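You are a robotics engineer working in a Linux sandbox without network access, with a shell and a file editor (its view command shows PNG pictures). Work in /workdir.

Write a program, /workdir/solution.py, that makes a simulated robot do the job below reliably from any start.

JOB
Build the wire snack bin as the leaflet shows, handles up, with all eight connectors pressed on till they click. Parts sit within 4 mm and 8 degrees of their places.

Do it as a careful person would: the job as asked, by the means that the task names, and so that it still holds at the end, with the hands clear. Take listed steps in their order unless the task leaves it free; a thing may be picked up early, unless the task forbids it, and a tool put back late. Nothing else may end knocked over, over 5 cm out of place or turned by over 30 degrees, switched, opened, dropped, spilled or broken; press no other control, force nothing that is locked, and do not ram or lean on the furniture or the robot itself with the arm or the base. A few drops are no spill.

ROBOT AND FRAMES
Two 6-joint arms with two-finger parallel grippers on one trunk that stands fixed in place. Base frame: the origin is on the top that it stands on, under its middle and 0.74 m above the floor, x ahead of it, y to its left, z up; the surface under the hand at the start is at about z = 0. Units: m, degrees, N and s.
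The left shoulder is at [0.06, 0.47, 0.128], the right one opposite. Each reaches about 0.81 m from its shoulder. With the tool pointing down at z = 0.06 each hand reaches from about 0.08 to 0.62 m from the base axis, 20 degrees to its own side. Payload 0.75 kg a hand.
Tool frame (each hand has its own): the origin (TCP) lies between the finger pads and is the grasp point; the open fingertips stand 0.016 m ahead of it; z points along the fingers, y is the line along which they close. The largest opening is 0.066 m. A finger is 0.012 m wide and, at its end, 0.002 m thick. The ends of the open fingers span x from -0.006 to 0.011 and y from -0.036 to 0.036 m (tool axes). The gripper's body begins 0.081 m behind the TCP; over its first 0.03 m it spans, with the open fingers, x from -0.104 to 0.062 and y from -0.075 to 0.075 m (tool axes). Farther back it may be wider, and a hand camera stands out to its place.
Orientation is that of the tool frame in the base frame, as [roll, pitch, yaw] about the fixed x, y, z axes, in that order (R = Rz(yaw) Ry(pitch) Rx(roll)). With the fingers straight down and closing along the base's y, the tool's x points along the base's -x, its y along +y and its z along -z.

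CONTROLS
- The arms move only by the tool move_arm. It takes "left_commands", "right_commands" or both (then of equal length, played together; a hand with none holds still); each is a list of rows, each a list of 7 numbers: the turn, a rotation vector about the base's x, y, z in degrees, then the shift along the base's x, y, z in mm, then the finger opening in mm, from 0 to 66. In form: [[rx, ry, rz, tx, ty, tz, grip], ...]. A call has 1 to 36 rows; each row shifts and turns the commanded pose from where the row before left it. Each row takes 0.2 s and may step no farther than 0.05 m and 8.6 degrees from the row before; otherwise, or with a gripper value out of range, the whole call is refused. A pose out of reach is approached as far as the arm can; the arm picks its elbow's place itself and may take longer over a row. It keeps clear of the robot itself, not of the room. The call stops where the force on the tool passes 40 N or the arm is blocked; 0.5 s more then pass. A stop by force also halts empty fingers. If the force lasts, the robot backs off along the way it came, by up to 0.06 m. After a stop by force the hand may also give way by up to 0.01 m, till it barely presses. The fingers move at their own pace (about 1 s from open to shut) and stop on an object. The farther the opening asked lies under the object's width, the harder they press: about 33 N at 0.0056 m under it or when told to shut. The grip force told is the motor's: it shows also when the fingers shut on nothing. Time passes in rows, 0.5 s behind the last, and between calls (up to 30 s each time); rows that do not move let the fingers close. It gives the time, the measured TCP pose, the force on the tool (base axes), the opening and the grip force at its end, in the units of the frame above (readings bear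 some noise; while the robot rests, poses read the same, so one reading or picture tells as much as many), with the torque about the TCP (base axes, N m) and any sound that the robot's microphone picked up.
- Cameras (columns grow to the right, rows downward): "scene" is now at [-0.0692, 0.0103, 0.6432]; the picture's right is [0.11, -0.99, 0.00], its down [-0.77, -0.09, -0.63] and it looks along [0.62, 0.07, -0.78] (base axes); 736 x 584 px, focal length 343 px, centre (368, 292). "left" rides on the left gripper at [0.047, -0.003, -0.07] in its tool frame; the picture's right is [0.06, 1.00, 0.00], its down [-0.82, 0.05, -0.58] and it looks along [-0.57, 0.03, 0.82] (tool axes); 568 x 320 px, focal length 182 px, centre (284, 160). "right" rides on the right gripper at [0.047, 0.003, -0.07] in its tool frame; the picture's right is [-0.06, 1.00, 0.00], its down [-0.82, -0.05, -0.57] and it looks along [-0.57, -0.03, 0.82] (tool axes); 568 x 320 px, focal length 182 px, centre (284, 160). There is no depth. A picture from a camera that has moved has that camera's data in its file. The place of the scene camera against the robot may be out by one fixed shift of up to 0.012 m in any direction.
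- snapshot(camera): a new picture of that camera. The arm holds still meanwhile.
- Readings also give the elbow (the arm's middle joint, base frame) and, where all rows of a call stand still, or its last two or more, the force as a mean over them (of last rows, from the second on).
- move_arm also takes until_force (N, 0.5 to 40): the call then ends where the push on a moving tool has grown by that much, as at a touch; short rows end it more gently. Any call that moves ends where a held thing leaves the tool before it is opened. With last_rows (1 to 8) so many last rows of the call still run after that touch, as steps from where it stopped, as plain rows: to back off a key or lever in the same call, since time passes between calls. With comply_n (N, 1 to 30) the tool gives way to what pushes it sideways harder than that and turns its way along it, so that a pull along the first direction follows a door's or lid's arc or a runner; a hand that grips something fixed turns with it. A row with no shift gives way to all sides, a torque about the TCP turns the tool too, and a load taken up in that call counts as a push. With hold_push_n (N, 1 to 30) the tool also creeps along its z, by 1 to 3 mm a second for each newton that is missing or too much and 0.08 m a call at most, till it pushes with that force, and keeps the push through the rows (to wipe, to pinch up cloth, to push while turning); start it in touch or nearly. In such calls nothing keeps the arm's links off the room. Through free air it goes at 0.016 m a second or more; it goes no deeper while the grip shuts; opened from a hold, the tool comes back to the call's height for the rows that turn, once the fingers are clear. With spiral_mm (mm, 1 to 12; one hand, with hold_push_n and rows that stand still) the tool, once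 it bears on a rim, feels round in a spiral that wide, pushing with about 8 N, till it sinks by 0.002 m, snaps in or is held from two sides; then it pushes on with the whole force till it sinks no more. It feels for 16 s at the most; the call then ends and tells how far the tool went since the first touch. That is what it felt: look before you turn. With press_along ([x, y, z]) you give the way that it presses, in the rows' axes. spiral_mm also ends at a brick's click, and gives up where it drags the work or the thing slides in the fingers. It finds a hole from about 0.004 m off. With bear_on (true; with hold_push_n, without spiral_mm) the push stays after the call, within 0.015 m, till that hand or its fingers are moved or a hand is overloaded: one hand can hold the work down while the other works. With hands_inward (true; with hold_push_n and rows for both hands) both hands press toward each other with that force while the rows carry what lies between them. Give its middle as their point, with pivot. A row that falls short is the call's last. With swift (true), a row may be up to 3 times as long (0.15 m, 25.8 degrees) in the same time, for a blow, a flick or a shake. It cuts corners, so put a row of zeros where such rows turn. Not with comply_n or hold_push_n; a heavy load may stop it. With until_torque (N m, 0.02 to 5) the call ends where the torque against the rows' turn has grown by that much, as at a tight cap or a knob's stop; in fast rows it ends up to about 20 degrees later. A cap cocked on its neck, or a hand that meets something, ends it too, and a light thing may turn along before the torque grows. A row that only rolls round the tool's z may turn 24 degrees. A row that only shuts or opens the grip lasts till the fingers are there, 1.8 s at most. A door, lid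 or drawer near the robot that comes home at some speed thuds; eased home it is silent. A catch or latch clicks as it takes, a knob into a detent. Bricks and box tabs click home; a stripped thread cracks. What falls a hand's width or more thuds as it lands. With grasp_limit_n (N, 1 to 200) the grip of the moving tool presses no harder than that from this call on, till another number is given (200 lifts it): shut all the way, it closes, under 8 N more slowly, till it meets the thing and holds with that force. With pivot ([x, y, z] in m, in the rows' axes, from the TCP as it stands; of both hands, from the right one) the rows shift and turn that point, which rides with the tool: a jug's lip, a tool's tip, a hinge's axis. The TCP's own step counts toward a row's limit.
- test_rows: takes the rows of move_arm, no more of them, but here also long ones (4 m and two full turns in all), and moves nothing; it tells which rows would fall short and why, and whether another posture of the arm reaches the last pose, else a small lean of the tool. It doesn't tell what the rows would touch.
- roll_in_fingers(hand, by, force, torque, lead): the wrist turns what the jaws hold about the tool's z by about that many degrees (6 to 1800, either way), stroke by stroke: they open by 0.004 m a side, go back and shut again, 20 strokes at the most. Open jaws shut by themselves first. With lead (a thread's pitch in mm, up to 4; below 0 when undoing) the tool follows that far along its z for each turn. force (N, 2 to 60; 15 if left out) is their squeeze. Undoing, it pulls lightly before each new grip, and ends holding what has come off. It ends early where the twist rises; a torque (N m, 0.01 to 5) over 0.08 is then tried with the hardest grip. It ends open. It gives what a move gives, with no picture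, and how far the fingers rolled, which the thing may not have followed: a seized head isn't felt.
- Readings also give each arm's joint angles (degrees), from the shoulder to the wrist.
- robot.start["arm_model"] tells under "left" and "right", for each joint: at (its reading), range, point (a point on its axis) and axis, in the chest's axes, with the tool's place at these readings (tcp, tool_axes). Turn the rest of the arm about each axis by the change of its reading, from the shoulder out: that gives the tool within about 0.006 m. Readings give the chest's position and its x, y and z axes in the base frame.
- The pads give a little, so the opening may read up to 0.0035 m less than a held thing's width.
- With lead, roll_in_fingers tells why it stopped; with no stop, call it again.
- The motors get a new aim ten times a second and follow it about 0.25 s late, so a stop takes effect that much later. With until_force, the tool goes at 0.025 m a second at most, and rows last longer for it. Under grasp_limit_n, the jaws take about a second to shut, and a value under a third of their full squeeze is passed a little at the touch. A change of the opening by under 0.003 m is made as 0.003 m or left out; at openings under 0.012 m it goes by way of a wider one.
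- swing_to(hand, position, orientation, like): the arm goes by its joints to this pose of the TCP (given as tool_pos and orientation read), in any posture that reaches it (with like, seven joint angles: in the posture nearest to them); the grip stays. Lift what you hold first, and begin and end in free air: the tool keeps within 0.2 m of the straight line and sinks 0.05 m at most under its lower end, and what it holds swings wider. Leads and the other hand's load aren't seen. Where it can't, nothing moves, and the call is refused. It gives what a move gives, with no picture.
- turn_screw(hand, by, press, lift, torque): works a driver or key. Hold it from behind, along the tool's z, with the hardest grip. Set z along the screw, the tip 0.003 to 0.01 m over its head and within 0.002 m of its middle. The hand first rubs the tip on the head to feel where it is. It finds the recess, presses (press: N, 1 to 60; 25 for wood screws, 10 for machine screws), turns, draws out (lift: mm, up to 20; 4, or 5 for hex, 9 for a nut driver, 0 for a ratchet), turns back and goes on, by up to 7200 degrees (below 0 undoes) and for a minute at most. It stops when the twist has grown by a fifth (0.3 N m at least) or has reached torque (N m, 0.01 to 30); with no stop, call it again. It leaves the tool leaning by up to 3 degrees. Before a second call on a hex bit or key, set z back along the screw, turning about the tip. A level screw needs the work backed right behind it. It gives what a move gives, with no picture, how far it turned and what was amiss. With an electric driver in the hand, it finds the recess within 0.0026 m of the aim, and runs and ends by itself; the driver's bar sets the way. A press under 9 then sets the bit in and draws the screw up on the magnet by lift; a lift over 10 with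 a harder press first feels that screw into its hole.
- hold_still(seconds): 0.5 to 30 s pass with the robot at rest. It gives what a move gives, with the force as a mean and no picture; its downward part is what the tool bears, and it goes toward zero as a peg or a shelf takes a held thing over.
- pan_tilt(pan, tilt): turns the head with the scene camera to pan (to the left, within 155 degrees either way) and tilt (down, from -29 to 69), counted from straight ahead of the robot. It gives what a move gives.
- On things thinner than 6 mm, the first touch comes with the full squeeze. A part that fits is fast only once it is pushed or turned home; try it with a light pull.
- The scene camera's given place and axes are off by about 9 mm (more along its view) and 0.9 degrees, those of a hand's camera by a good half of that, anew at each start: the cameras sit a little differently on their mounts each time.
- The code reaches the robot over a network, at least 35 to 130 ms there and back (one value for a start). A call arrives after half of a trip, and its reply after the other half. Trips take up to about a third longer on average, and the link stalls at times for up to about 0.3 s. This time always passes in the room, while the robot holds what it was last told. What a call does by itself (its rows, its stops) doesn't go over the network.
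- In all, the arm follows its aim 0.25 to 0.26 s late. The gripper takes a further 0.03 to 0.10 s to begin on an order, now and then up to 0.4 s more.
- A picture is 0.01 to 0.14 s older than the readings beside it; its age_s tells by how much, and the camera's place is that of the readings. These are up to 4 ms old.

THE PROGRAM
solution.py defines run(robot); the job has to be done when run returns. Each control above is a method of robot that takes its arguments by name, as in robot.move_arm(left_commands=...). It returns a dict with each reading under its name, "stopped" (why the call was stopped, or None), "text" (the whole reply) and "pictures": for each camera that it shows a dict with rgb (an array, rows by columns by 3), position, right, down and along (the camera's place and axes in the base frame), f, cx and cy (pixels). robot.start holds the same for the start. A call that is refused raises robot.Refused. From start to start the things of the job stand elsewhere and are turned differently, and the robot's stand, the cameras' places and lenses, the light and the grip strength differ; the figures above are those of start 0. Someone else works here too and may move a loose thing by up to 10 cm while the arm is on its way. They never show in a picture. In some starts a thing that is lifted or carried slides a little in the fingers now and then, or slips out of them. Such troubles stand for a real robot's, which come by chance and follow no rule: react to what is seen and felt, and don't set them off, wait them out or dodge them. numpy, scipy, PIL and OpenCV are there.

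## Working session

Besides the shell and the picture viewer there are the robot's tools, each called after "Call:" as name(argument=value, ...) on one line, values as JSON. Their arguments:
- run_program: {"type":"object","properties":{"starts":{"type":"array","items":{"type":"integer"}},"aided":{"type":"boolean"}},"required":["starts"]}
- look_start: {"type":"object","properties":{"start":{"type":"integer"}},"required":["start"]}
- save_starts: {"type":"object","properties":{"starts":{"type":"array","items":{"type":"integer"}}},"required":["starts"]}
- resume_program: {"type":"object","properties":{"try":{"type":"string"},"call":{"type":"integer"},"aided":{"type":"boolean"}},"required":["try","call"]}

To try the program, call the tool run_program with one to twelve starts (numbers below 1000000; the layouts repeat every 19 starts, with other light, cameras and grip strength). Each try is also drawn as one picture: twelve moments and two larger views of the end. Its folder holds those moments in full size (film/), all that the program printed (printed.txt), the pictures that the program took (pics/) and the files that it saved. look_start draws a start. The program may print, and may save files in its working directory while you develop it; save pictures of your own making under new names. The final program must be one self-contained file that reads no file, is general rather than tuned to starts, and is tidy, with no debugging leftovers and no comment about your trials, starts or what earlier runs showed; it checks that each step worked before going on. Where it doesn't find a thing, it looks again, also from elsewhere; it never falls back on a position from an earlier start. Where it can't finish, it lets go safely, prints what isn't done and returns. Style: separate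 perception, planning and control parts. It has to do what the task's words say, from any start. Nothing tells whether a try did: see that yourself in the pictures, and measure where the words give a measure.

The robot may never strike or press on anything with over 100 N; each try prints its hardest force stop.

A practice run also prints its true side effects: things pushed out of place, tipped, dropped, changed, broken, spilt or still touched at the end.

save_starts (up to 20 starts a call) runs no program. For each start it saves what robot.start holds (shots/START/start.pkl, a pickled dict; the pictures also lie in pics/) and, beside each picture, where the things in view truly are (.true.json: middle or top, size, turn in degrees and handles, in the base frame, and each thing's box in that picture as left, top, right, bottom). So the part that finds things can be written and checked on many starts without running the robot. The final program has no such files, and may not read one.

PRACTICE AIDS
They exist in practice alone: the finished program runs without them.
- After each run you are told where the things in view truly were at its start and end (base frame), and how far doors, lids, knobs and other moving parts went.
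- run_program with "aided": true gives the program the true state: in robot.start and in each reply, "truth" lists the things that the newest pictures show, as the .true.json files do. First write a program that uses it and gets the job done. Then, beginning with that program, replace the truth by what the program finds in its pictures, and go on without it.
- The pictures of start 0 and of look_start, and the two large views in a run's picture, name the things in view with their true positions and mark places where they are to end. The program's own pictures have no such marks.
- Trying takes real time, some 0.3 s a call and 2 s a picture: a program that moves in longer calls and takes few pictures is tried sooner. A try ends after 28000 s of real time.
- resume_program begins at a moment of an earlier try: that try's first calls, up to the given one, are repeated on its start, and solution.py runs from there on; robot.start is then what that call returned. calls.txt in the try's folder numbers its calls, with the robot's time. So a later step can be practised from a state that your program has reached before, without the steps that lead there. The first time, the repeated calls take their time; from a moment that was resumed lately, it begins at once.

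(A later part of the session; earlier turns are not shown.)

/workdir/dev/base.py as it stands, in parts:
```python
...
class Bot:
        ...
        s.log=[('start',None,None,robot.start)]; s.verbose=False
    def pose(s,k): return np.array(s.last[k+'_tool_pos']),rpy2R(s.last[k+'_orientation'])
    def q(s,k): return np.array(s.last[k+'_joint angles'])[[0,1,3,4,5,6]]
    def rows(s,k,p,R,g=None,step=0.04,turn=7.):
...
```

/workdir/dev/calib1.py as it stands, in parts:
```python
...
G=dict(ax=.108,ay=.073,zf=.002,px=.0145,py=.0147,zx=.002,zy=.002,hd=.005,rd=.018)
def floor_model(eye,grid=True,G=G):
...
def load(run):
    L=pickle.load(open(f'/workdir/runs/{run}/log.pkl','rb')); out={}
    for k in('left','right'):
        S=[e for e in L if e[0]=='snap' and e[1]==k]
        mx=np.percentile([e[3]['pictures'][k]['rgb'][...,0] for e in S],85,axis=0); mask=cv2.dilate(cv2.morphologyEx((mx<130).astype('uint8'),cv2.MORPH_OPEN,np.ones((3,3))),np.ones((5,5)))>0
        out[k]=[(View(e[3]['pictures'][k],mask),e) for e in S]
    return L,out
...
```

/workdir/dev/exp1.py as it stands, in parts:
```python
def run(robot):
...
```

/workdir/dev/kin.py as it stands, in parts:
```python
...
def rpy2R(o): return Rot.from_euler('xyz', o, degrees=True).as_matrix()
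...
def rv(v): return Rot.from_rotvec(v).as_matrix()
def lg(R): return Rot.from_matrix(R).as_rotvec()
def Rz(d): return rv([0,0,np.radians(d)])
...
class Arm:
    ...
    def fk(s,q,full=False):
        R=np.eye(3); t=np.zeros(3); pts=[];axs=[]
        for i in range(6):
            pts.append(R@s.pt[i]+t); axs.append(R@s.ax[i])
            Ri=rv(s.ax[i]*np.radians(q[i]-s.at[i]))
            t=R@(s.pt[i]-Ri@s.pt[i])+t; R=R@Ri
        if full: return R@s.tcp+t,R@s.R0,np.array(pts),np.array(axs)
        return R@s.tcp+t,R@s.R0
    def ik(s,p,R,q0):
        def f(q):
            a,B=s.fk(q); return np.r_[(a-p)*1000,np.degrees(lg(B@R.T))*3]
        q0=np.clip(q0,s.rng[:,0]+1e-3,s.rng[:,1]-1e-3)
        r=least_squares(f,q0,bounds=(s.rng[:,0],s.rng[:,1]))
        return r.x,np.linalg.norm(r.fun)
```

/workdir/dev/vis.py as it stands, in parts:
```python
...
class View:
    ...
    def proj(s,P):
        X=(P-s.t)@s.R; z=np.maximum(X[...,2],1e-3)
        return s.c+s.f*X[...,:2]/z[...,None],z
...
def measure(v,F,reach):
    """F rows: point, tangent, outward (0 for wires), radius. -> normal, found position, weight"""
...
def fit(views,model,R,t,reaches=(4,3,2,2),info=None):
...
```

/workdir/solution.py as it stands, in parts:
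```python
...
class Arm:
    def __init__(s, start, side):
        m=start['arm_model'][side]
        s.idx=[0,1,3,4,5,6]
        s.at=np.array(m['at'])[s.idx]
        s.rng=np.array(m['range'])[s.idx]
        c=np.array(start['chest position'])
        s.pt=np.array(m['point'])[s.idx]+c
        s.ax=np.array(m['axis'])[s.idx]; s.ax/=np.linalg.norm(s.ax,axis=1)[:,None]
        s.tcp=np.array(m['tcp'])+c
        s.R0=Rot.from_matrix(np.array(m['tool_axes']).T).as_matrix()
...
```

View /tmp/left.png

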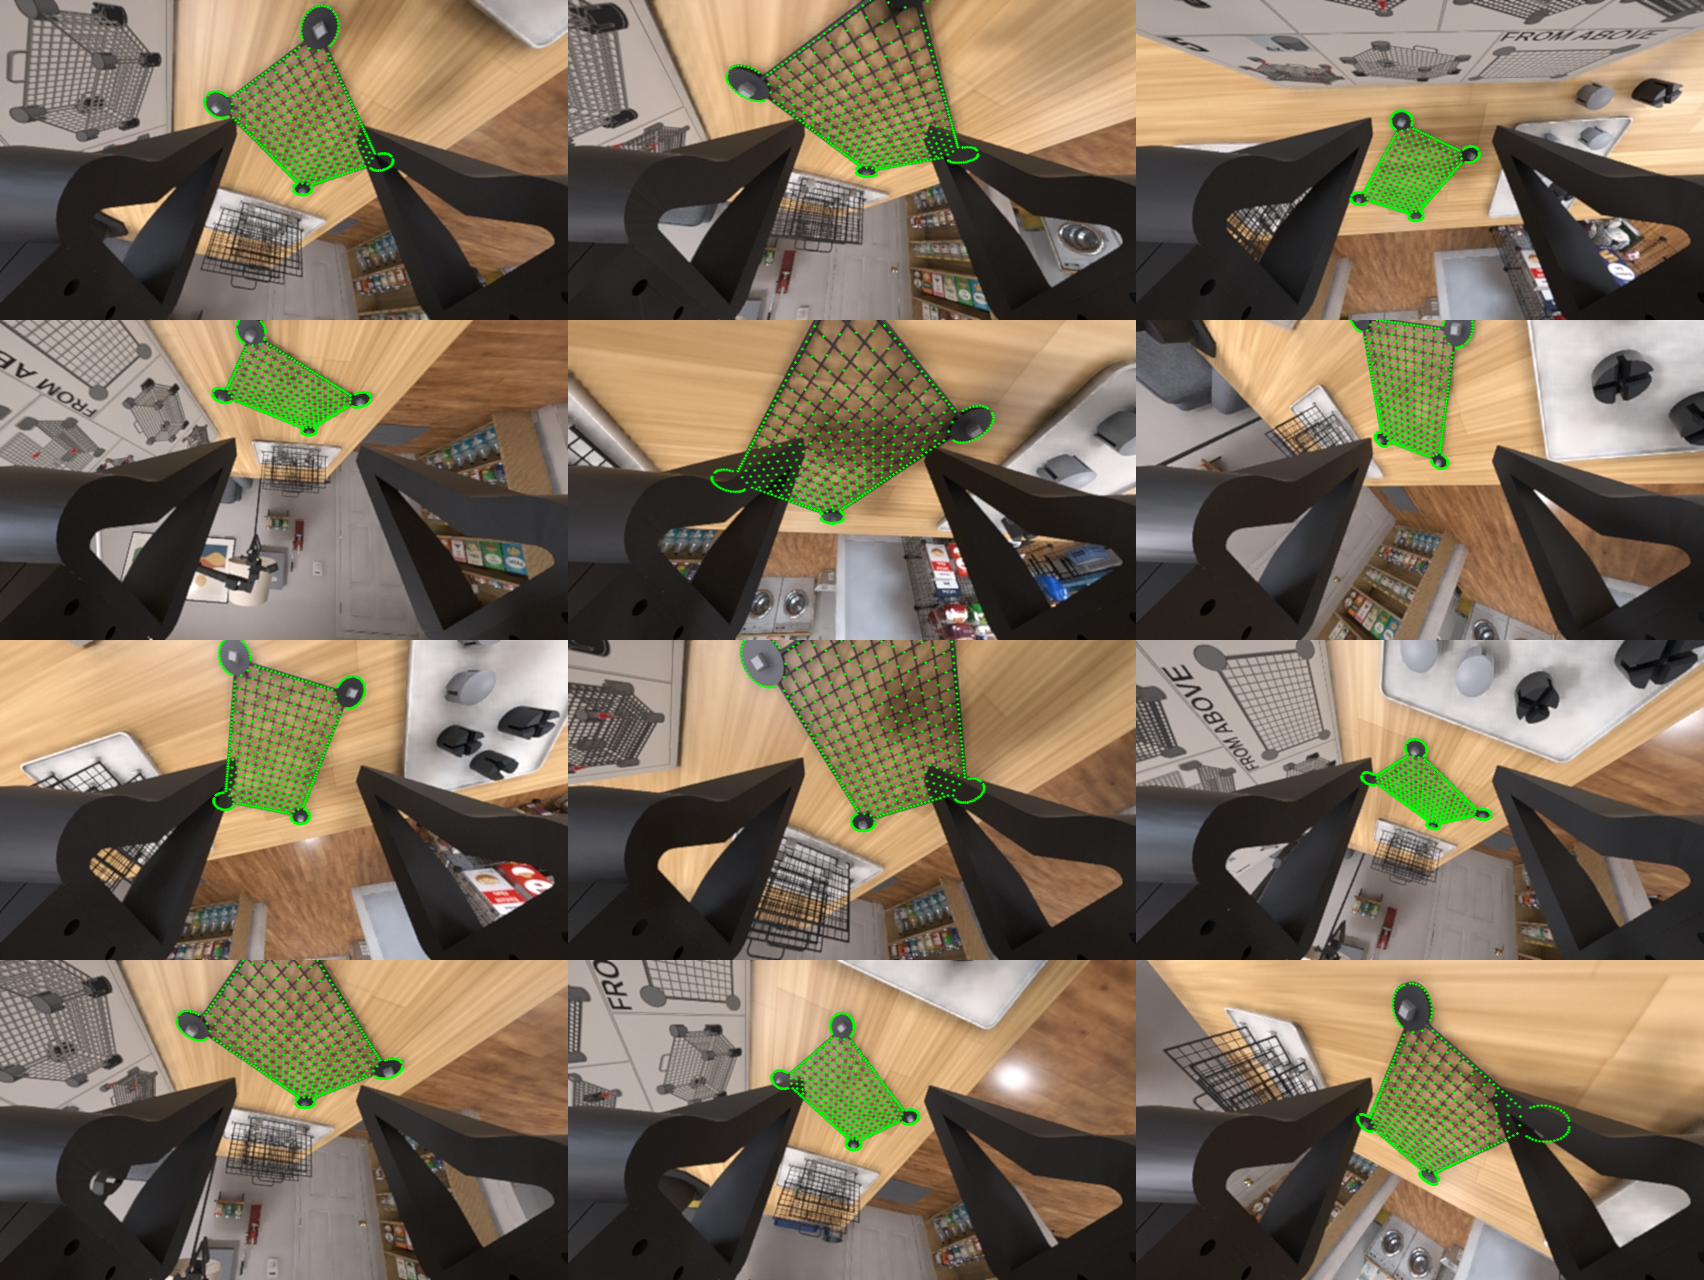

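```bash
cd /workdir; cat > dev/calib2.py <<'EOF'
from calib1 import *
import calib1
allr=[]
for run in('006_start0','006_start8'):
    st,res=pickle.load(open(f'/workdir/runs/{run}/fits.pkl','rb'))
    allr+=[r for k in res for r in res[k] if r['fr']>.7 and r['n']>250]
print(len(allr))
keys=list(G); G0=dict(G)
names=['ax','ay','zf','px','py','zx','zy','hd','rd']
extra=np.zeros(4)
for rnd in range(4):
    Hs=np.zeros((len(names)+2,)*2); gs=np.zeros(len(names)+2); EE=[]
    for r in allr:
        v=r['v']; R,t,H,E=fit([v],floor_model,r['R'],r['t'],(1.5,)); r['R'],r['t'],r['H']=R,t,H
        eye=(v.t-t)@R; F=floor_model(eye); W=np.c_[F[:,:3]@R.T+t,F[:,3:6]@R.T,F[:,6:9]@R.T,F[:,9]]
        n,found,wt,vis,off=measure(v,W,1.5); w=wt/(1+(off/.25)**2)
        uv,z=v.proj(W[:,:3]); J3=(np.c_[n*v.f,-(n*(uv-v.c)).sum(1)]/z[:,None])@v.R.T; Jp=np.c_[np.cross(F[:,:3]@R.T,J3),J3]
        Jg=[]
        for k in names:
            g=dict(G); g[k]+=1e-7; F2=floor_model(eye,True,g); Jg.append((((F2-F)[:,:3]@R.T)*J3).sum(1)/1e-7)
        d=(uv-v.c); Jg.append((n*d).sum(1)*(d**2).sum(1)/v.f**2); Jg.append((F[:,9]==0)*1.)
        Jg=np.array(Jg).T; sw=np.sqrt(w)[:,None]; Q,_=np.linalg.qr(Jp*sw); A=Jg*sw; A-=Q@(Q.T@A); Hs+=A.T@A; gs+=A.T@(off*sw[:,0]); EE.append(off[wt>.3])
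    pr=np.zeros(len(gs)); pr[2]=1e12
    d=np.linalg.solve(Hs+np.diag(pr),gs)
    for k,x in zip(names,d): G[k]+=x
    print({k:round(G[k]*1000,2) for k in G},'k1,edge bias',d[-2:],np.median(abs(np.concatenate(EE))))
for r in allr[::6]:
    g=r['v'].g; ys,xs=np.nonzero(g[90:150,200:270]<70); k=np.argmax(xs-ys); print(xs[k]+200,ys[k]+90,end=' | ')
EOF
cd dev; python3 calib2.py
```

```text
74
{'ax': np.float64(107.83), 'ay': np.float64(72.79), 'zf': np.float64(2.0), 'px': np.float64(14.44), 'py': np.float64(14.64), 'zx': np.float64(2.34), 'zy': np.float64(2.31), 'hd': np.float64(4.39), 'rd': np.float64(18.03)} k1,edge bias [ 0.002 -0.065] 0.1145162284374237
{'ax': np.float64(107.76), 'ay': np.float64(72.69), 'zf': np.float64(2.0), 'px': np.float64(14.42), 'py': np.float64(14.62), 'zx': np.float64(2.48), 'zy': np.float64(2.43), 'hd': np.float64(4.24), 'rd': np.float64(18.04)} k1,edge bias [ 0.001 -0.07 ] 0.0978202149271965
{'ax': np.float64(107.73), 'ay': np.float64(72.65), 'zf': np.float64(2.0), 'px': np.float64(14.41), 'py': np.float64(14.61), 'zx': np.float64(2.54), 'zy': np.float64(2.49), 'hd': np.float64(4.19), 'rd': np.float64(18.06)} k1,edge bias [ 0.001 -0.077] 0.09483593329787254
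{'ax': np.float64(107.72), 'ay': np.float64(72.63), 'zf': np.float64(2.0), 'px': np.float64(14.41), 'py': np.float64(14.61), 'zx': np.float64(2.57), 'zy': np.float64(2.52), 'hd': np.float64(4.16), 'rd': np.float64(18.08)} k1,edge bias [ 0.001 -0.079] 0.094915010035038
268 129 | 254 95 | 224 132 | 264 138 | 264 106 | 241 90 | 231 90 | 257 96 | 267 92 | 263 90 | 268 90 | 269 115 | 268 101 | 
```

```bash
cd /workdir/dev; sed -i 's/^G=dict(.*/G=dict(ax=.10775,ay=.07265,zf=.0018,px=.0144,py=.0146,zx=.0023,zy=.0023,hd=.004,rd=.018)/' calib1.py; python3 calib1.py 006_start0 006_start8 >/dev/null; cat > calib3.py <<'EOF'
from calib1 import *
MASS=[0,0.8,0.5,0.35,0.1,0.5]
def grav(A,q):
    p,R,pts,axs=A.fk(q,True)
    com=[pts[0],pts[1]*.3+pts[2]*.7,(pts[2]+pts[3])/2,(pts[3]+pts[4])/2,(pts[4]+pts[5])/2,p+R@[-0.01,0,-0.11]]
    return np.array([sum(np.cross(com[i]-pts[j],[0,0,-9.81*MASS[i]])@axs[j] for i in range(j,6)) for j in range(6)])
for run in('006_start0','006_start8'):
  st,res=pickle.load(open(f'/workdir/runs/{run}/fits.pkl','rb'))
  for k in res:
    A=Arm(st,k); D=[]
    for r in res[k]:
        if r['fr']<.7 or r['n']<250: continue
        last=r['e'][2]; p=np.array(last[k+'_tool_pos']); R=rpy2R(last[k+'_orientation']); v=r['v']
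        q=np.array(last[k+'_joint angles'])[[0,1,3,4,5,6]]
        D.append(dict(r,p=p,Rt=R,q=q,mR=R.T@v.R,mt=R.T@(v.t-p)))
    mR=Rot.from_matrix([d['mR'] for d in D]).mean().as_matrix(); mt=np.mean([d['mt'] for d in D],0)
    print(run,k,len(D),'mount',mt*1000,'sd',np.std([d['mt'] for d in D],0)*1000,np.degrees(np.std([lg(d['mR']@mR.T) for d in D],0)),mR.T.round(4).tolist())
    for d in D:
        v=d['v']; Rt=v.R@mR.T; d['q'],_=A.ik(v.t-Rt@mt,Rt,d['q']); d['tau']=grav(A,d['q']); d['L']=np.linalg.cholesky(d['H']).T
    groups=sorted({tuple(d['t0']) for d in D})
    def resid(x,use,full=False):
        x=x*use; out=[]
        for d in D:
            v=d['v']; p,R=A.fk(d['q']+x[:6]+x[6:12]*d['tau']+x[12:18]*np.tanh(d['tau']/0.05))
            Rb=rv(np.radians(x[24:27])); p=Rb@(p-A.pt[1])+A.pt[1]+x[27:30]/1000; R=Rb@R
            ct=p+R@(mt+x[18:21]/1000); cR=R@rv(np.radians(x[21:24]))@mR
            g=30+3*groups.index(tuple(d['t0'])); R0=Rz(x[g])@d['R0']; t0=d['t0']+[x[g+1]/1000,x[g+2]/1000,0]
            Rp=v.R@cR.T@R0; tp=v.R@cR.T@(t0-ct)+v.t
            e=np.r_[lg(Rp@d['R'].T),tp-d['t']]
            out.append(np.r_[np.degrees(e[:3]),e[3:]*1000])
        out=np.array(out)
        if full: return out
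        return np.r_[(out/[.1,.1,.1,.4,.4,.4]).ravel(),x/np.r_[[2]*6,[1]*6,[1]*6,[5]*3,[2]*3,[1]*3,[5]*3,[.3,.3,.3]*2]]
    for name,idx in[('offs+mount',[*range(6),*range(18,24)]),('+compl',[*range(12),*range(18,24)]),('+backl',range(24)),('+base',range(30))]:
        use=np.zeros(36); use[list(idx)]=1; use[30:]=1
        x=least_squares(resid,np.zeros(36),args=(use,),max_nfev=8).x*use
        print('  ',name,'rms',resid(x,use,True).std(0))
        if name in('+backl','+base'): print('      offs',x[:6],'compl',x[6:12],'backl',x[12:18],'\n      mount',x[18:24],'base',x[24:30],x[30:])
print(np.array([d['tau'] for d in D])[:5])
EOF
python3 calib3.py
```

```text
006_start0 left 11 mount [ 47.181  -2.605 -70.776] sd [0.297 0.369 0.152] [0.04  0.042 0.033] [[0.0601, 0.9982, -0.0004], [-0.8159, 0.0489, -0.5761], [-0.575, 0.035, 0.8174]]
   offs+mount rms [0.106 0.073 0.032 0.648 0.585 0.537]
   +compl rms [0.106 0.111 0.045 0.463 0.414 0.482]
   +backl rms [0.108 0.112 0.039 0.468 0.41  0.476]
      offs [ 0.157 -0.49   0.124  0.425 -1.024 -0.596] compl [ 0.     0.056  0.083  0.604 -0.488 -0.003] backl [-0.    -0.122  0.031  0.009  0.008 -0.133] 
      mount [-7.402  1.447  6.237 -0.018 -0.319  0.458] base [-0.  0.  0. -0.  0. -0.] [ 0.214  0.357 -0.465  0.197  0.565 -0.281]
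   +base rms [0.049 0.057 0.025 0.145 0.147 0.166]
      offs [ 0.263  0.007  0.223  0.424 -0.894 -0.505] compl [ 0.     0.026 -0.187 -0.036 -0.273  0.001] backl [-0.     0.002  0.056 -0.034 -0.005  0.035] 
      mount [-9.224  1.167  4.064 -0.026 -0.137  0.417] base [ 0.074 -0.073 -0.066 -2.256  3.423 -3.194] [ 0.162 -0.192 -0.141  0.154  0.2    0.128]
006_start0 right 18 mount [ 47.251   3.572 -70.165] sd [0.593 0.398 0.229] [0.04  0.047 0.032] [[-0.0589, 0.9983, 0.0006], [-0.8165, -0.0479, -0.5753], [-0.5743, -0.0344, 0.8179]]
   offs+mount rms [0.162 0.118 0.079 0.621 0.842 0.749]
   +compl rms [0.161 0.113 0.069 0.635 0.824 0.715]
   +backl rms [0.157 0.123 0.06  0.584 0.791 0.695]
      offs [ 1.371  0.657 -0.795 -4.834  1.475  1.342] compl [ 0.     0.022  0.089 -0.643 -0.019  0.03 ] backl [-0.     0.164 -0.199  0.036 -0.798  0.231] 
      mount [ 3.478 -0.558 -3.915  0.213 -0.13   1.449] base [ 0. -0. -0.  0. -0.  0.] [ 0.906 -0.857 -1.246  0.     0.     0.   ]
   +base rms [0.131 0.098 0.067 0.477 0.564 0.406]
      offs [ 0.739  0.063 -0.319 -4.537  1.155  1.507] compl [ 0.     0.047  0.136 -0.065  0.001  0.041] backl [ 0.     0.016 -0.08   0.037 -0.639  0.3  ] 
      mount [ 4.354 -0.271 -1.556  0.079 -0.263  1.586] base [-0.474 -0.314  0.185 -2.319  6.48   3.501] [ 0.266  0.008 -0.023  0.     0.     0.   ]
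006_start8 left 22 mount [ 47.452  -2.741 -70.795] sd [0.236 0.354 0.221] [0.035 0.041 0.068] [[0.0592, 0.9982, -0.0001], [-0.8161, 0.0483, -0.5758], [-0.5748, 0.0342, 0.8176]]
   offs+mount rms [0.119 0.079 0.059 0.479 0.456 0.742]
   +compl rms [0.118 0.083 0.068 0.432 0.45  0.588]
   +backl rms [0.121 0.09  0.059 0.383 0.43  0.599]
      offs [-0.631  0.808 -0.599  0.492  2.28  -0.45 ] compl [ 0.    -0.048 -0.024  0.012  0.61   0.013] backl [ 0.     0.202 -0.15  -0.037 -0.085  0.153] 
      mount [-1.61  -6.38  -3.057  0.022  0.107  1.307] base [-0.  0. -0. -0. -0.  0.] [ 0.708 -0.957  0.755  0.     0.     0.   ]
   +base rms [0.09  0.056 0.056 0.308 0.381 0.472]
      offs [-0.12  -0.142 -0.461  0.46   2.35  -0.474] compl [-0.    -0.018  0.048 -0.429  0.341  0.013] backl [-0.    -0.035 -0.115 -0.016 -0.084  0.091] 
      mount [-0.358 -6.559 -3.719 -0.032 -0.068  1.345] base [ 0.35   0.659  0.03   6.613  1.297 -0.44 ] [ 0.193 -0.024 -0.005  0.     0.     0.   ]
006_start8 right 22 mount [ 47.497   3.567 -70.27 ] sd [0.536 0.3   0.21 ] [0.038 0.056 0.047] [[-0.0601, 0.9982, 0.0004], [-0.8163, -0.0489, -0.5756], [-0.5745, -0.0349, 0.8177]]
   offs+mount rms [0.088 0.081 0.054 0.395 0.337 0.507]
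   +compl rms [0.094 0.087 0.053 0.433 0.322 0.416]
   +backl rms [0.095 0.086 0.054 0.433 0.299 0.418]
      offs [-1.498  0.134 -1.324  2.873  2.238  0.407] compl [-0.    -0.008  0.475 -0.168 -0.245 -0.002] backl [-0.     0.033 -0.331  0.042 -0.167  0.004] 
      mount [ 2.644 -2.676 -1.724 -0.07  -0.254  0.788] base [0. 0. 0. 0. 0. 0.] [-0.934 -0.747 -0.83   0.     0.     0.   ]
   +base rms [0.048 0.057 0.043 0.247 0.198 0.206]
      offs [-0.822 -0.627 -0.049  2.685  2.333  0.261] compl [ 0.     0.015  0.146 -0.384 -0.355  0.004] backl [ 0.    -0.157 -0.012  0.045 -0.255  0.031] 
      mount [ 3.415 -2.632 -2.31   0.03  -0.347  0.645] base [-0.055  0.57  -0.206  6.983 -0.501 -0.856] [-0.239 -0.025  0.002  0.     0.     0.   ]
[[ 0.     8.676  3.288 -0.003  0.187 -0.   ]
 [ 0.     8.275  3.321  0.185  0.193 -0.002]
 [ 0.     6.743  3.363 -0.076  0.24   0.024]
 [ 0.     6.695  3.187  0.021  0.085  0.   ]
 [ 0.     6.099  3.175  0.025  0.071 -0.   ]]
```

```bash
cd /workdir
cat > /tmp/t.py <<'EOF'
import sys; sys.path.insert(0,'/workdir/dev')
from kin import *
import pickle
np.set_printoptions(precision=2,suppress=True,linewidth=200)
MASS=[0,0.8,0.5,0.35,0.1,0.5]
def grav(A,q):
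    p,R,pts,axs=A.fk(q,True)
    com=[pts[0],pts[1]*.3+pts[2]*.7,(pts[2]+pts[3])/2,(pts[3]+pts[4])/2,(pts[4]+pts[5])/2,p+R@[-0.01,0,-0.11]]
    return np.array([sum(np.cross(com[i]-pts[j],[0,0,-9.81*MASS[i]])@axs[j] for i in range(j,6)) for j in range(6)])
for run in('006_start0','006_start8'):
  L=pickle.load(open(f'/workdir/runs/{run}/log.pkl','rb'))
  for k in('left','right'):
    A=Arm(L[0][3],k); X=[]; prev=A.at
    for e in L:
        if e[0]!='move' or e[1]!=k: continue
        r=e[3]; q=np.array(r[k+'_joint angles'])[[0,1,3,4,5,6]]
        qc,_=A.ik(*e[2],q); qm,_=A.ik(np.array(r[k+'_tool_pos']),rpy2R(r[k+'_orientation']),q)
        p,R,pts,axs=A.fk(qm,True); tau=np.cross(axs,p-pts)@r[k+'_ft_force']+axs@r[k+'_torque']
        X.append((qc-qm,tau,np.tanh((qm-prev)/1),grav(A,qm))); prev=qm
    X=np.array(X)[2:]; print(run,k)
    for j in range(6):
        lag,tau,sg,g=X[:,:,j].T
        M=np.c_[sg,g,np.ones(len(g))]; c=np.linalg.lstsq(M,lag,rcond=None)[0]
        M2=np.c_[tau,g,np.ones(len(g))]; c2=np.linalg.lstsq(M2,lag,rcond=None)[0]
        print(' j',j,'lag~[dir,grav,1]',c,'rms %.2f'%np.std(lag-M@c),' lag~[tau,grav,1]',c2,'rms %.2f'%np.std(lag-M2@c2),'K %.0f'%(-57.3/c2[0]))
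EOF
python3 /tmp/t.py
```

```text
006_start0 left
 j 0 lag~[dir,grav,1] [0.06 0.   0.13] rms 0.23  lag~[tau,grav,1] [0.1  0.   0.13] rms 0.24 K -597
 j 1 lag~[dir,grav,1] [ 1.22 -0.2   0.62] rms 0.44  lag~[tau,grav,1] [ 0.3   0.22 -2.16] rms 1.04 K -194
 j 2 lag~[dir,grav,1] [ 0.59 -1.35  3.72] rms 0.62  lag~[tau,grav,1] [-0.48 -1.24  3.36] rms 0.67 K 120
 j 3 lag~[dir,grav,1] [ 0.17  1.62 -0.28] rms 0.41  lag~[tau,grav,1] [ 1.01  1.22 -0.31] rms 0.42 K -57
 j 4 lag~[dir,grav,1] [ 0.31  4.36 -0.53] rms 0.59  lag~[tau,grav,1] [ 0.44  4.72 -0.51] rms 0.57 K -129
 j 5 lag~[dir,grav,1] [ -0.07 -14.03   0.24] rms 0.34  lag~[tau,grav,1] [ -2.09 -14.21   0.25] rms 0.34 K 27
006_start0 right
 j 0 lag~[dir,grav,1] [0.07 0.   0.04] rms 0.19  lag~[tau,grav,1] [0.11 0.   0.04] rms 0.19 K -509
 j 1 lag~[dir,grav,1] [ 1.16 -0.18  0.34] rms 0.62  lag~[tau,grav,1] [ 0.03  0.1  -1.64] rms 1.14 K -1903
 j 2 lag~[dir,grav,1] [ 0.49 -2.8   8.94] rms 0.73  lag~[tau,grav,1] [-0.34 -2.37  7.58] rms 0.75 K 169
 j 3 lag~[dir,grav,1] [ 0.16  2.85 -0.02] rms 0.47  lag~[tau,grav,1] [-1.23  2.05 -0.06] rms 0.47 K 47
 j 4 lag~[dir,grav,1] [ 0.23  1.61 -0.32] rms 0.64  lag~[tau,grav,1] [ 0.11  0.71 -0.15] rms 0.66 K -518
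 j 5 lag~[dir,grav,1] [  0.1  -16.9   -0.06] rms 0.47  lag~[tau,grav,1] [ -7.21 -12.9   -0.01] rms 0.45 K 8
006_start8 left
 j 0 lag~[dir,grav,1] [0.03 0.   0.25] rms 0.29  lag~[tau,grav,1] [0.01 0.   0.25] rms 0.29 K -5749
 j 1 lag~[dir,grav,1] [ 1.1  -0.05 -0.06] rms 0.47  lag~[tau,grav,1] [ 0.66  0.16 -1.3 ] rms 1.02 K -87
 j 2 lag~[dir,grav,1] [ 0.64 -0.63  0.94] rms 0.72  lag~[tau,grav,1] [-0.45 -0.44  0.4 ] rms 0.76 K 128
 j 3 lag~[dir,grav,1] [ 0.21  2.13 -0.25] rms 0.39  lag~[tau,grav,1] [ 0.91  1.25 -0.31] rms 0.40 K -63
 j 4 lag~[dir,grav,1] [ 0.26  2.8  -0.07] rms 0.79  lag~[tau,grav,1] [ 0.38  3.85 -0.17] rms 0.78 K -150
 j 5 lag~[dir,grav,1] [ -0.09 -17.13   0.25] rms 0.39  lag~[tau,grav,1] [ -0.13 -14.03   0.24] rms 0.40 K 430
006_start8 right
 j 0 lag~[dir,grav,1] [ 0.06  0.   -0.  ] rms 0.22  lag~[tau,grav,1] [ 0.24  0.   -0.01] rms 0.20 K -239
 j 1 lag~[dir,grav,1] [ 1.13 -0.16 -0.13] rms 0.64  lag~[tau,grav,1] [ 1.09 -0.02 -1.37] rms 1.03 K -53
 j 2 lag~[dir,grav,1] [ 0.45 -2.81  9.62] rms 1.11  lag~[tau,grav,1] [-0.34 -2.63  9.03] rms 1.11 K 167
 j 3 lag~[dir,grav,1] [0.22 3.08 0.04] rms 0.56  lag~[tau,grav,1] [-0.69  1.88  0.  ] rms 0.57 K 82
 j 4 lag~[dir,grav,1] [ 0.09 -0.53 -0.24] rms 0.77  lag~[tau,grav,1] [ 0.07 -1.02 -0.14] rms 0.77 K -795
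 j 5 lag~[dir,grav,1] [  0.21 -37.05  -0.07] rms 0.37  lag~[tau,grav,1] [ -3.25 -30.3   -0.03] rms 0.40 K 18
```

```bash
cd /workdir; cat > /tmp/t2.py <<'EOF'
exec(open('/tmp/t.py').read().split('for run in')[0])
for run in('006_start0','006_start8'):
  L=pickle.load(open(f'/workdir/runs/{run}/log.pkl','rb'))
  for k in('left','right'):
    A=Arm(L[0][3],k); X=[]; prev=A.at; JJ=[]
    for e in L:
        if e[0]!='move' or e[1]!=k: continue
        r=e[3]; q=np.array(r[k+'_joint angles'])[[0,1,3,4,5,6]]
        qc,_=A.ik(*e[2],q); qm,_=A.ik(np.array(r[k+'_tool_pos']),rpy2R(r[k+'_orientation']),q)
        p,R,pts,axs=A.fk(qm,True); Jv=np.cross(axs,p-pts); tau=Jv@r[k+'_ft_force']+axs@r[k+'_torque']
        JJ.append(np.linalg.inv(np.c_[Jv*17.45,axs@R].T))
        X.append((qc-qm,tau,np.tanh((qm-prev)/1),grav(A,qm))); prev=qm
    X=np.array(X)[2:]; JJ=np.array(JJ)[2:]; print(run,k)
    def f(x): return X[:,0]+JJ@x[:6]-x[6:12]*X[:,2]-x[12:18]*X[:,3]
    x=least_squares(lambda x:np.r_[f(x).ravel(),x*0.01],np.zeros(18),loss='soft_l1',f_scale=.2).x
    print('off',x[:6],'fric',x[6:12],'sag',x[12:],'rms',f(x).std(0))
    if k=='left' and run[-1]=='8': print(np.c_[f(x),X[:,1],X[:,2]])
EOF
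python3 /tmp/t2.py
```

```text
006_start0 left
off [-0.2  -0.19  4.6   0.48 -0.88  0.07] fric [0.16 1.15 0.43 0.18 0.17 0.19] sag [ 0.   -0.18 -0.16 -1.33 -0.72  2.16] rms [0.13 0.2  0.19 0.17 0.17 0.18]
006_start0 right
off [ 0.25 -0.64  6.59  0.04 -0.98  0.08] fric [0.19 1.4  0.59 0.17 0.38 0.22] sag [-0.   -0.22 -0.13 -0.94  0.16 -3.26] rms [0.11 0.55 0.29 0.15 0.2  0.21]
006_start8 left
off [-1.66  2.09  4.62  0.53 -0.75 -0.05] fric [0.18 1.16 0.41 0.16 0.23 0.16] sag [ 0.   -0.23 -0.09 -1.    0.11 -9.33] rms [0.13 0.32 0.23 0.11 0.26 0.17]
[[ 0.   -0.7  -0.01 -0.08  0.56 -0.11 -0.02 -0.23 -0.49  0.   -0.15  0.01  1.    0.23  0.26  0.56 -0.37 -0.18]
 [-0.11 -0.28  0.06 -0.11 -0.15 -0.05 -0.34  0.22  1.09 -0.21  0.79  0.   -1.    1.   -1.    1.   -1.   -1.  ]
 [-0.01 -0.21  0.25 -0.01 -0.39  0.19 -0.39 -0.44 -1.81  0.16 -0.92  0.01 -1.   -0.86  1.    1.   -1.   -1.  ]
 [-0.05  0.03  0.    0.04  0.31 -0.1  -0.25  0.37  0.32 -0.06 -0.04 -0.01  1.   -1.   -1.   -1.    1.    1.  ]
 [-0.03 -0.03 -0.14 -0.07 -0.14 -0.04  0.12 -0.06  0.19 -0.02  0.29  0.   -1.    1.    0.86  1.   -1.   -1.  ]
 [-0.04 -0.02  0.24  0.02 -0.04  0.05 -0.03 -0.04  0.79  0.09  0.71  0.02  1.    1.   -0.98 -1.   -1.    1.  ]
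 [ 0.05 -0.51  0.27 -0.1  -0.49 -0.02  0.28  0.53 -0.09  0.07 -0.39  0.01 -1.   -1.    0.56  1.    1.   -1.  ]
 [ 0.02  0.02  0.27 -0.09 -0.23  0.14  0.72  0.46  1.11  0.29  0.91 -0.03  1.    1.   -1.   -1.    1.    1.  ]
 [ 0.05  0.41 -0.47  0.12  0.31 -0.18  0.21 -0.78 -0.65  0.08 -0.17 -0.01 -0.02  1.    1.    0.99 -1.   -1.  ]
 [ 0.03 -0.13  0.26  0.04 -0.19  0.12 -0.39 -0.08 -1.19  0.1  -0.88  0.02 -1.   -1.    1.    1.    0.96 -1.  ]
 [-0.43 -0.25  0.26  0.18 -0.5  -0.62  0.1  -0.74 -0.48  0.08  0.05 -0.04  1.    0.99  1.    1.   -1.    1.  ]
 [ 0.03  0.12 -0.21 -0.06  0.03 -0.15 -0.44  0.41  1.57 -0.25  1.14  0.01  0.82  1.   -1.   -1.    1.    1.  ]
 [-0.12  0.31 -0.2   0.33  0.12 -0.12  0.33  0.04 -1.31  0.22 -0.55 -0.02  1.   -1.    1.    1.   -1.    1.  ]
 [ 0.14  0.07 -0.18  0.12  0.12 -0.03  0.11  0.29  1.42  0.06  0.89  0.    0.09  1.   -1.   -1.    1.   -1.  ]
 [-0.12 -0.11  0.33  0.03 -0.21  0.01 -0.64  0.58  1.6   0.07  1.04  0.02  1.    1.   -1.   -1.    1.    1.  ]
 [-0.01 -0.01  0.16 -0.04 -0.08 -0.11  0.32 -0.19 -1.61  0.17 -1.15  0.   -1.   -1.    1.    1.   -1.   -1.  ]
 [-0.17  0.71 -0.13 -0.01  0.21 -0.16 -0.45 -0.26 -1.03  0.19 -0.56  0.03 -1.   -0.34  1.    1.   -0.93 -1.  ]
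 [ 0.09 -0.58 -0.05 -0.16  0.09  0.14 -0.06  0.18  0.2   0.06  0.16  0.02  1.    0.48  0.2  -1.   -1.    1.  ]
 [-0.23 -0.19  0.17 -0.08  0.02 -0.07 -0.11 -0.33 -1.43 -0.05 -0.86 -0.03 -1.   -1.    1.    1.    1.   -1.  ]
 [ 0.02  0.45 -0.19  0.12  0.05 -0.04 -0.4   0.84  1.85 -0.08  1.44  0.03 -0.58  1.   -1.   -1.    1.    1.  ]
 [ 0.14  0.09 -0.16  0.06  0.49  0.15  0.39 -0.04 -1.24 -0.03 -1.15 -0.02  1.   -1.    1.   -1.   -1.    1.  ]
 [ 0.13  0.01  0.1   0.08 -0.12  0.25 -0.4  -0.14 -1.43  0.03 -0.83 -0.   -1.   -1.    1.    1.   -1.   -1.  ]
 [ 0.1   0.13 -0.13  0.01  0.05  0.11 -0.36 -0.11 -1.22 -0.09 -0.8   0.01  1.   -1.    1.   -1.    1.   -1.  ]
 [-0.19  0.01 -0.05  0.13  0.05  0.06 -0.05 -0.11 -1.18  0.07 -0.84  0.02 -0.61 -1.    1.    0.55  1.   -0.59]
 [ 0.05 -0.1  -0.05  0.08  0.07  0.1   0.38  0.41  1.42  0.27  0.64  0.   -1.    0.74 -1.   -1.    1.    1.  ]
 [ 0.16  0.51 -0.61 -0.07  0.29  0.19 -0.23  0.03  0.75 -0.17  0.5   0.01 -1.    0.19 -0.01  0.01  0.02 -0.12]]
006_start8 right
off [ 0.92  1.68  6.18 -0.05 -0.89  0.  ] fric [0.11 1.19 0.48 0.07 0.31 0.25] sag [ 0.   -0.19 -0.17 -1.39 -0.11 -7.8 ] rms [0.13 0.52 0.83 0.14 0.45 0.26]
```

```bash
mkdir -p /workdir/src; cd /workdir
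cat > src/10_geometry.py <<'EOF'
# ---------------------------------------------------------------------------
# Geometry (metres and radians; a pose is a 4 x 4 matrix in the base frame)
# ---------------------------------------------------------------------------

DEG = np.pi / 180
UP = np.array([0.0, 0.0, 1.0])


def turn(axis, angle):
    """Rotation matrices about the x, y or z axis (0, 1, 2), for one angle or many."""
    angle = np.asarray(angle, float)
    i, j = (axis + 1) % 3, (axis + 2) % 3
    R = np.zeros(angle.shape + (3, 3))
    R[..., axis, axis] = 1
    R[..., i, i] = R[..., j, j] = np.cos(angle)
    R[..., j, i] = np.sin(angle)
    R[..., i, j] = -R[..., j, i]
    return R


def rotation(vector):
    return Rotation.from_rotvec(vector).as_matrix()


def rotvec(R):
    return Rotation.from_matrix(R).as_rotvec()


def pose(R=np.eye(3), t=(0, 0, 0)):
    R, t = np.asarray(R, float), np.asarray(t, float)
    T = np.zeros(np.broadcast_shapes(R.shape[:-2], t.shape[:-1]) + (4, 4))
    T[..., :3, :3], T[..., :3, 3], T[..., 3, 3] = R, t, 1
    return T


def flat(x, y, yaw, z=0.0):
    """Pose of an upright thing."""
    return pose(turn(2, yaw), np.stack(np.broadcast_arrays(x, y, z), -1))


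def shift(x=0.0, y=0.0, z=0.0):
    return pose(t=(x, y, z))


def inv(T):
    return np.linalg.inv(T)


def place(T, points):
    """Points (n, 3) carried by one pose or by many."""
    return points @ np.swapaxes(T[..., :3, :3], -1, -2) + T[..., None, :3, 3]


def yaw_of(T):
    return np.arctan2(T[..., 1, 0], T[..., 0, 0])


def lean_of(T):
    return np.arccos(np.clip(T[..., 2, 2], -1, 1))


def levelled(T, z=0.0):
    return flat(T[0, 3], T[1, 3], yaw_of(T), z)


def wrap(angle, period=2 * np.pi):
    return (angle + period / 2) % period - period / 2


def gap(A, B):
    """Turn (about its own origin) and shift that take pose A to pose B."""
    return np.concatenate([rotvec(B[..., :3, :3] @ np.swapaxes(A[..., :3, :3], -1, -2)),
                           B[..., :3, 3] - A[..., :3, 3]], -1)


def nudged(T, step):
    return pose(rotation(step[:3]) @ T[:3, :3], T[:3, 3] + step[3:])


def norm(v):
    return np.linalg.norm(v, axis=-1)


def grid(*axes):
    """All combinations of the values, one row each."""
    return np.stack(np.meshgrid(*axes, indexing="ij"), -1).reshape(-1, len(axes))


def span(reach, step):
    return np.arange(-reach, reach + step / 2, step)


def pointing(heading, tilt):
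    """Tool axes with the fingers down, tipped by `tilt` toward `heading`; the camera is below."""
    return turn(2, heading) @ turn(1, np.pi - np.asarray(tilt))


EOF
cat > src/20_arm.py <<'EOF'
class Arm:
    """Kinematics of one arm: as the motors read it, and as it truly is after calibration."""

    # joint offsets (6), give under gravity (2), tilt (2) and shift (3) of its foot,
    # turn (3) and shift (3) of its camera: how large each may be
    SPREAD = np.r_[np.array([1.0, 1.0, 1.0, 3.0, 2.5, 2.0]) * DEG, [0.08 * DEG] * 2,
                   [0.5 * DEG] * 2, [0.004] * 3, [0.7 * DEG] * 3, [0.005] * 3]
    WEIGHTS = np.array([8.0, 5.0, 3.5, 6.0])  # N: upper arm, two halves of the forearm, hand
    LIVE = [0, 1, 3, 4, 5, 6]  # the readings list a joint that this arm lacks

    def __init__(self, start, side):
        model = start["arm_model"][side]
        points = np.array(model["point"])[self.LIVE] + start["chest position"]
        self.side = side
        self.shoulder = points[1]
        up = np.sign(model["axis"][0][2])
        self.signs = np.array([up, 1, 1, up, 1, up])
        self.limits = np.sort(np.array(model["range"])[self.LIVE] * self.signs[:, None]) * DEG
        at = np.array(model["at"])[self.LIVE] * self.signs * DEG
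        upper = (points[2] - points[1]) @ turn(2, at[0]) @ turn(1, at[1])
        self.upper = np.round(upper, 3) * [1, 0, 1]
        self.fore = round(norm(points[4] - points[2]), 3)
        self.hand = round(norm(np.array(model["tcp"]) + start["chest position"] - points[4]), 3)
        self.told_mount = inv(self.read_tool(start)) @ camera_pose(start["pictures"][side])
        self.errors = np.zeros(len(self.SPREAD))

    def read_tool(self, reply):
        angles = reply[self.side + "_orientation"]
        return pose(Rotation.from_euler("xyz", angles, degrees=True).as_matrix(),
                    reply[self.side + "_tool_pos"])

    def read_joints(self, reply):
        coarse = np.array(reply[self.side + "_joint angles"])[self.LIVE] * self.signs * DEG
        if abs(coarse[4]) < 10 * DEG or coarse[2] < 20 * DEG:
            return coarse
        return self.solve(self.read_tool(reply), coarse)[0]

    def chain(self, q):
        """Ideal tool pose, and a point on and the axis of each joint."""
        q = np.asarray(q)
        waist = turn(2, q[..., 0])
        fore = waist @ turn(1, q[..., 1] + q[..., 2])
        rolled = fore @ turn(2, q[..., 3])
        R = rolled @ turn(1, q[..., 4]) @ turn(2, q[..., 5])
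        elbow = self.shoulder + waist @ turn(1, q[..., 1]) @ self.upper
        wrist = elbow + self.fore * fore[..., 2]
        root = np.broadcast_to(self.shoulder, elbow.shape)
        points = np.stack([root, root, elbow, wrist, wrist, wrist], -2)
        axes = np.stack([waist[..., 2], waist[..., 1], waist[..., 1], fore[..., 2],
                         rolled[..., 1], R[..., 2]], -2)
        return pose(R, wrist + self.hand * R[..., 2]), points, axes

    def solve(self, T, near=None):
        """Ideal joint angles for tool poses, and by how much (rad) they stay inside the limits."""
        d = T[..., :3, 3] - self.hand * T[..., :3, 2] - self.shoulder
        a, b, far = norm(self.upper), self.fore, norm(d)
        crook = np.arctan2(self.upper[0], self.upper[2])
        cosine = (far ** 2 - a * a - b * b) / (2 * a * b)
        bend = np.arccos(np.clip(cosine, -1, 1))
        q0 = np.arctan2(d[..., 1], d[..., 0])
        q1 = (np.arctan2(norm(d[..., :2]), d[..., 2]) - crook
              - np.arctan2(b * np.sin(bend), a + b * np.cos(bend)))
        q2 = bend + crook
        W = np.swapaxes(turn(2, q0) @ turn(1, q1 + q2), -1, -2) @ T[..., :3, :3]
        q = np.stack([q0, q1, q2, np.arctan2(W[..., 1, 2], W[..., 0, 2]),
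                      np.arccos(np.clip(W[..., 2, 2], -1, 1)),
                      np.arctan2(W[..., 2, 1], -W[..., 2, 0])], -1)
        if near is not None:
            q = near + wrap(q - near)
        room = np.minimum(q - self.limits[:, 0], self.limits[:, 1] - q).min(-1)
        stretch = np.where(cosine > 1, 1 - cosine, bend) - 8 * DEG
        return q, np.minimum(room, np.minimum(stretch, q[..., 4] - 10 * DEG))

    def jacobian(self, q, point):
        """Turn and shift of a point that rides on the tool, for each joint (6 x 6)."""
        _, points, axes = self.chain(q)
        return np.c_[axes, np.cross(axes, point - points)].T

    def gravity(self, q):
        """Torque of the arm's own weight on its shoulder and elbow."""
        T, points, axes = self.chain(q)
        root, elbow, wrist = points[..., 1, :], points[..., 2, :], points[..., 3, :]
        centres = np.stack([0.3 * root + 0.7 * elbow, 0.7 * elbow + 0.3 * wrist,
                            0.2 * elbow + 0.8 * wrist, 0.55 * wrist + 0.45 * T[..., :3, 3]], -2)
        out = (centres * np.cross(axes[..., 1, :], UP)[..., None, :]).sum(-1)
        outs = (points[..., 1:3, :] * np.cross(axes[..., 1, :], UP)[..., None, :]).sum(-1)
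        return np.stack([(out - outs[..., :1]) @ self.WEIGHTS,
                         (out - outs[..., 1:])[..., 1:] @ self.WEIGHTS[1:]], -1)

    def _bent(self, q, errors):
        bent = np.zeros(np.shape(q)) + errors[:6]
        bent[..., 1:3] += errors[6:8] * (self.gravity(q) - [6.0, 3.0])
        return bent

    def _footing(self, errors):
        R = turn(0, errors[8]) @ turn(1, errors[9])
        return pose(R, self.shoulder - R @ self.shoulder + errors[10:13])

    def tool(self, q, errors=None):
        """True tool pose at these readings."""
        errors = self.errors if errors is None else errors
        return self._footing(errors) @ self.chain(q + self._bent(q, errors))[0]

    def mount(self, errors=None):
        """True camera pose in the tool frame."""
        return nudged(self.told_mount, (self.errors if errors is None else errors)[13:])

    def joints(self, T, near=None):
        """Readings that put the true tool at T, and their room to the limits."""
        q, room = self.solve(inv(self._footing(self.errors)) @ T, near)
        q = q - self._bent(q, self.errors)
        inside = np.minimum(q - self.limits[:, 0], self.limits[:, 1] - q).min(-1)
        return q, np.minimum(room, np.minimum(inside, q[..., 2] - 20 * DEG))


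def camera_pose(picture):
    axes = np.array([picture["right"], picture["down"], picture["along"]]).T
    return pose(Rotation.from_matrix(axes).as_matrix(), picture["position"])


EOF
cat > src/00_head.py <<'EOF'
"""Builds the wire snack bin."""

import cv2
import numpy as np
from scipy.optimize import least_squares
from scipy.spatial.transform import Rotation

EOF
cat > /tmp/t.py <<'EOF'
import pickle
exec(''.join(open('/workdir/src/'+f).read() for f in['00_head.py','10_geometry.py','20_arm.py']))
np.set_printoptions(precision=4,suppress=True,linewidth=200)
for s in (0,4,10):
  d=pickle.load(open(f'/workdir/shots/{s}/start.pkl','rb'))
  for k in('left','right'):
    A=Arm(d,k); q=np.array(d[k+'_joint angles'])[A.LIVE]*A.signs*DEG
    print(A.upper,A.fore,A.hand,A.shoulder,gap(A.chain(q)[0],A.read_tool(d)),(A.read_joints(d)-q)/DEG,A.gravity(q),A.told_mount[:3,3])
A.errors=A.SPREAD*np.random.randn(19); print((A.joints(A.tool(q))[0]-q)/DEG)
L=pickle.load(open('/workdir/runs/006_start8/log.pkl','rb')); A=Arm(L[0][3],'left')
for e in [e for e in L if e[0]=='snap' and e[1]=='left'][:8]:
    print(gap(A.read_tool(e[2])@A.told_mount,camera_pose(e[3]['pictures']['left']))*[57.3,57.3,57.3,1e3,1e3,1e3], e[3]['pictures']['left']['age_s'])
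EOF
python3 /tmp/t.py
```

```text
[ 0.06 -0.    0.3 ] 0.3 0.2 [0.06   0.4702 0.1279] [-0.0013 -0.0008  0.0013 -0.0002 -0.0001  0.0005] [-0.0119 -0.0565 -0.035  -0.035   0.011  -0.0939] [3.1835 2.9786] [ 0.0475 -0.0024 -0.0707]
[0.06 0.   0.3 ] 0.3 0.2 [ 0.06   -0.4698  0.1279] [-0.      0.      0.0001 -0.0006  0.0002  0.0002] [ 0.0413 -0.1191  0.1014 -0.0011  0.0181  0.0334] [3.8661 3.0731] [ 0.048   0.0034 -0.0704]
[0.06 0.   0.3 ] 0.3 0.2 [0.06   0.4699 0.128 ] [-0.0003 -0.0011  0.0005  0.0003 -0.0002  0.0001] [-0.0244 -0.0211  0.0089 -0.0643 -0.0073 -0.0447] [4.5159 3.0585] [ 0.0478 -0.003  -0.0709]
[ 0.06 -0.    0.3 ] 0.3 0.2 [ 0.06   -0.4701  0.128 ] [ 0.0007  0.0005 -0.0004 -0.0005 -0.0001  0.    ] [-0.0659 -0.0364  0.0433  0.0212  0.0387 -0.043 ] [4.5129 3.0555] [ 0.048   0.0021 -0.0702]
[ 0.059 -0.     0.3  ] 0.3 0.2 [0.0601 0.47   0.1279] [ 0.001  -0.0008 -0.      0.0005 -0.0003  0.0006] [-0.0305  0.1142 -0.2529  0.0737  0.1419 -0.0237] [4.4118 3.0789] [ 0.0476 -0.0022 -0.0707]
[0.06 0.   0.3 ] 0.3 0.2 [ 0.0601 -0.47    0.1279] [-0.      0.0002 -0.0022 -0.0006  0.     -0.0001] [-0.0495 -0.0904  0.1268 -0.0037 -0.0295  0.0768] [4.5212 3.0533] [ 0.0487  0.003  -0.0702]
[-0.      0.0065  0.0023  0.      0.     -0.    ]
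[ 0.1258 -0.0527 -0.0234 -0.4494 -0.1579  0.2762] 0.081
[ 0.1118 -0.0343  0.047  -0.4287 -0.1907  0.3312] 0.089
[ 0.0681 -0.0173 -0.0404 -0.085  -0.0403 -0.0059] 0.068
[ 0.0642 -0.0687  0.0106 -0.6213 -0.0084 -0.1088] 0.083
[-0.023  -0.0413  0.0346  0.2533  0.0126  0.4394] 0.085
[-0.0112 -0.1921 -0.2372 -0.3176  0.1105  0.9987] 0.073
[0.0976 0.0199 0.0433 0.2284 0.134  0.0286] 0.081
[ 0.0514 -0.0183 -0.0277 -0.5277 -0.1331  0.3319] 0.075
```

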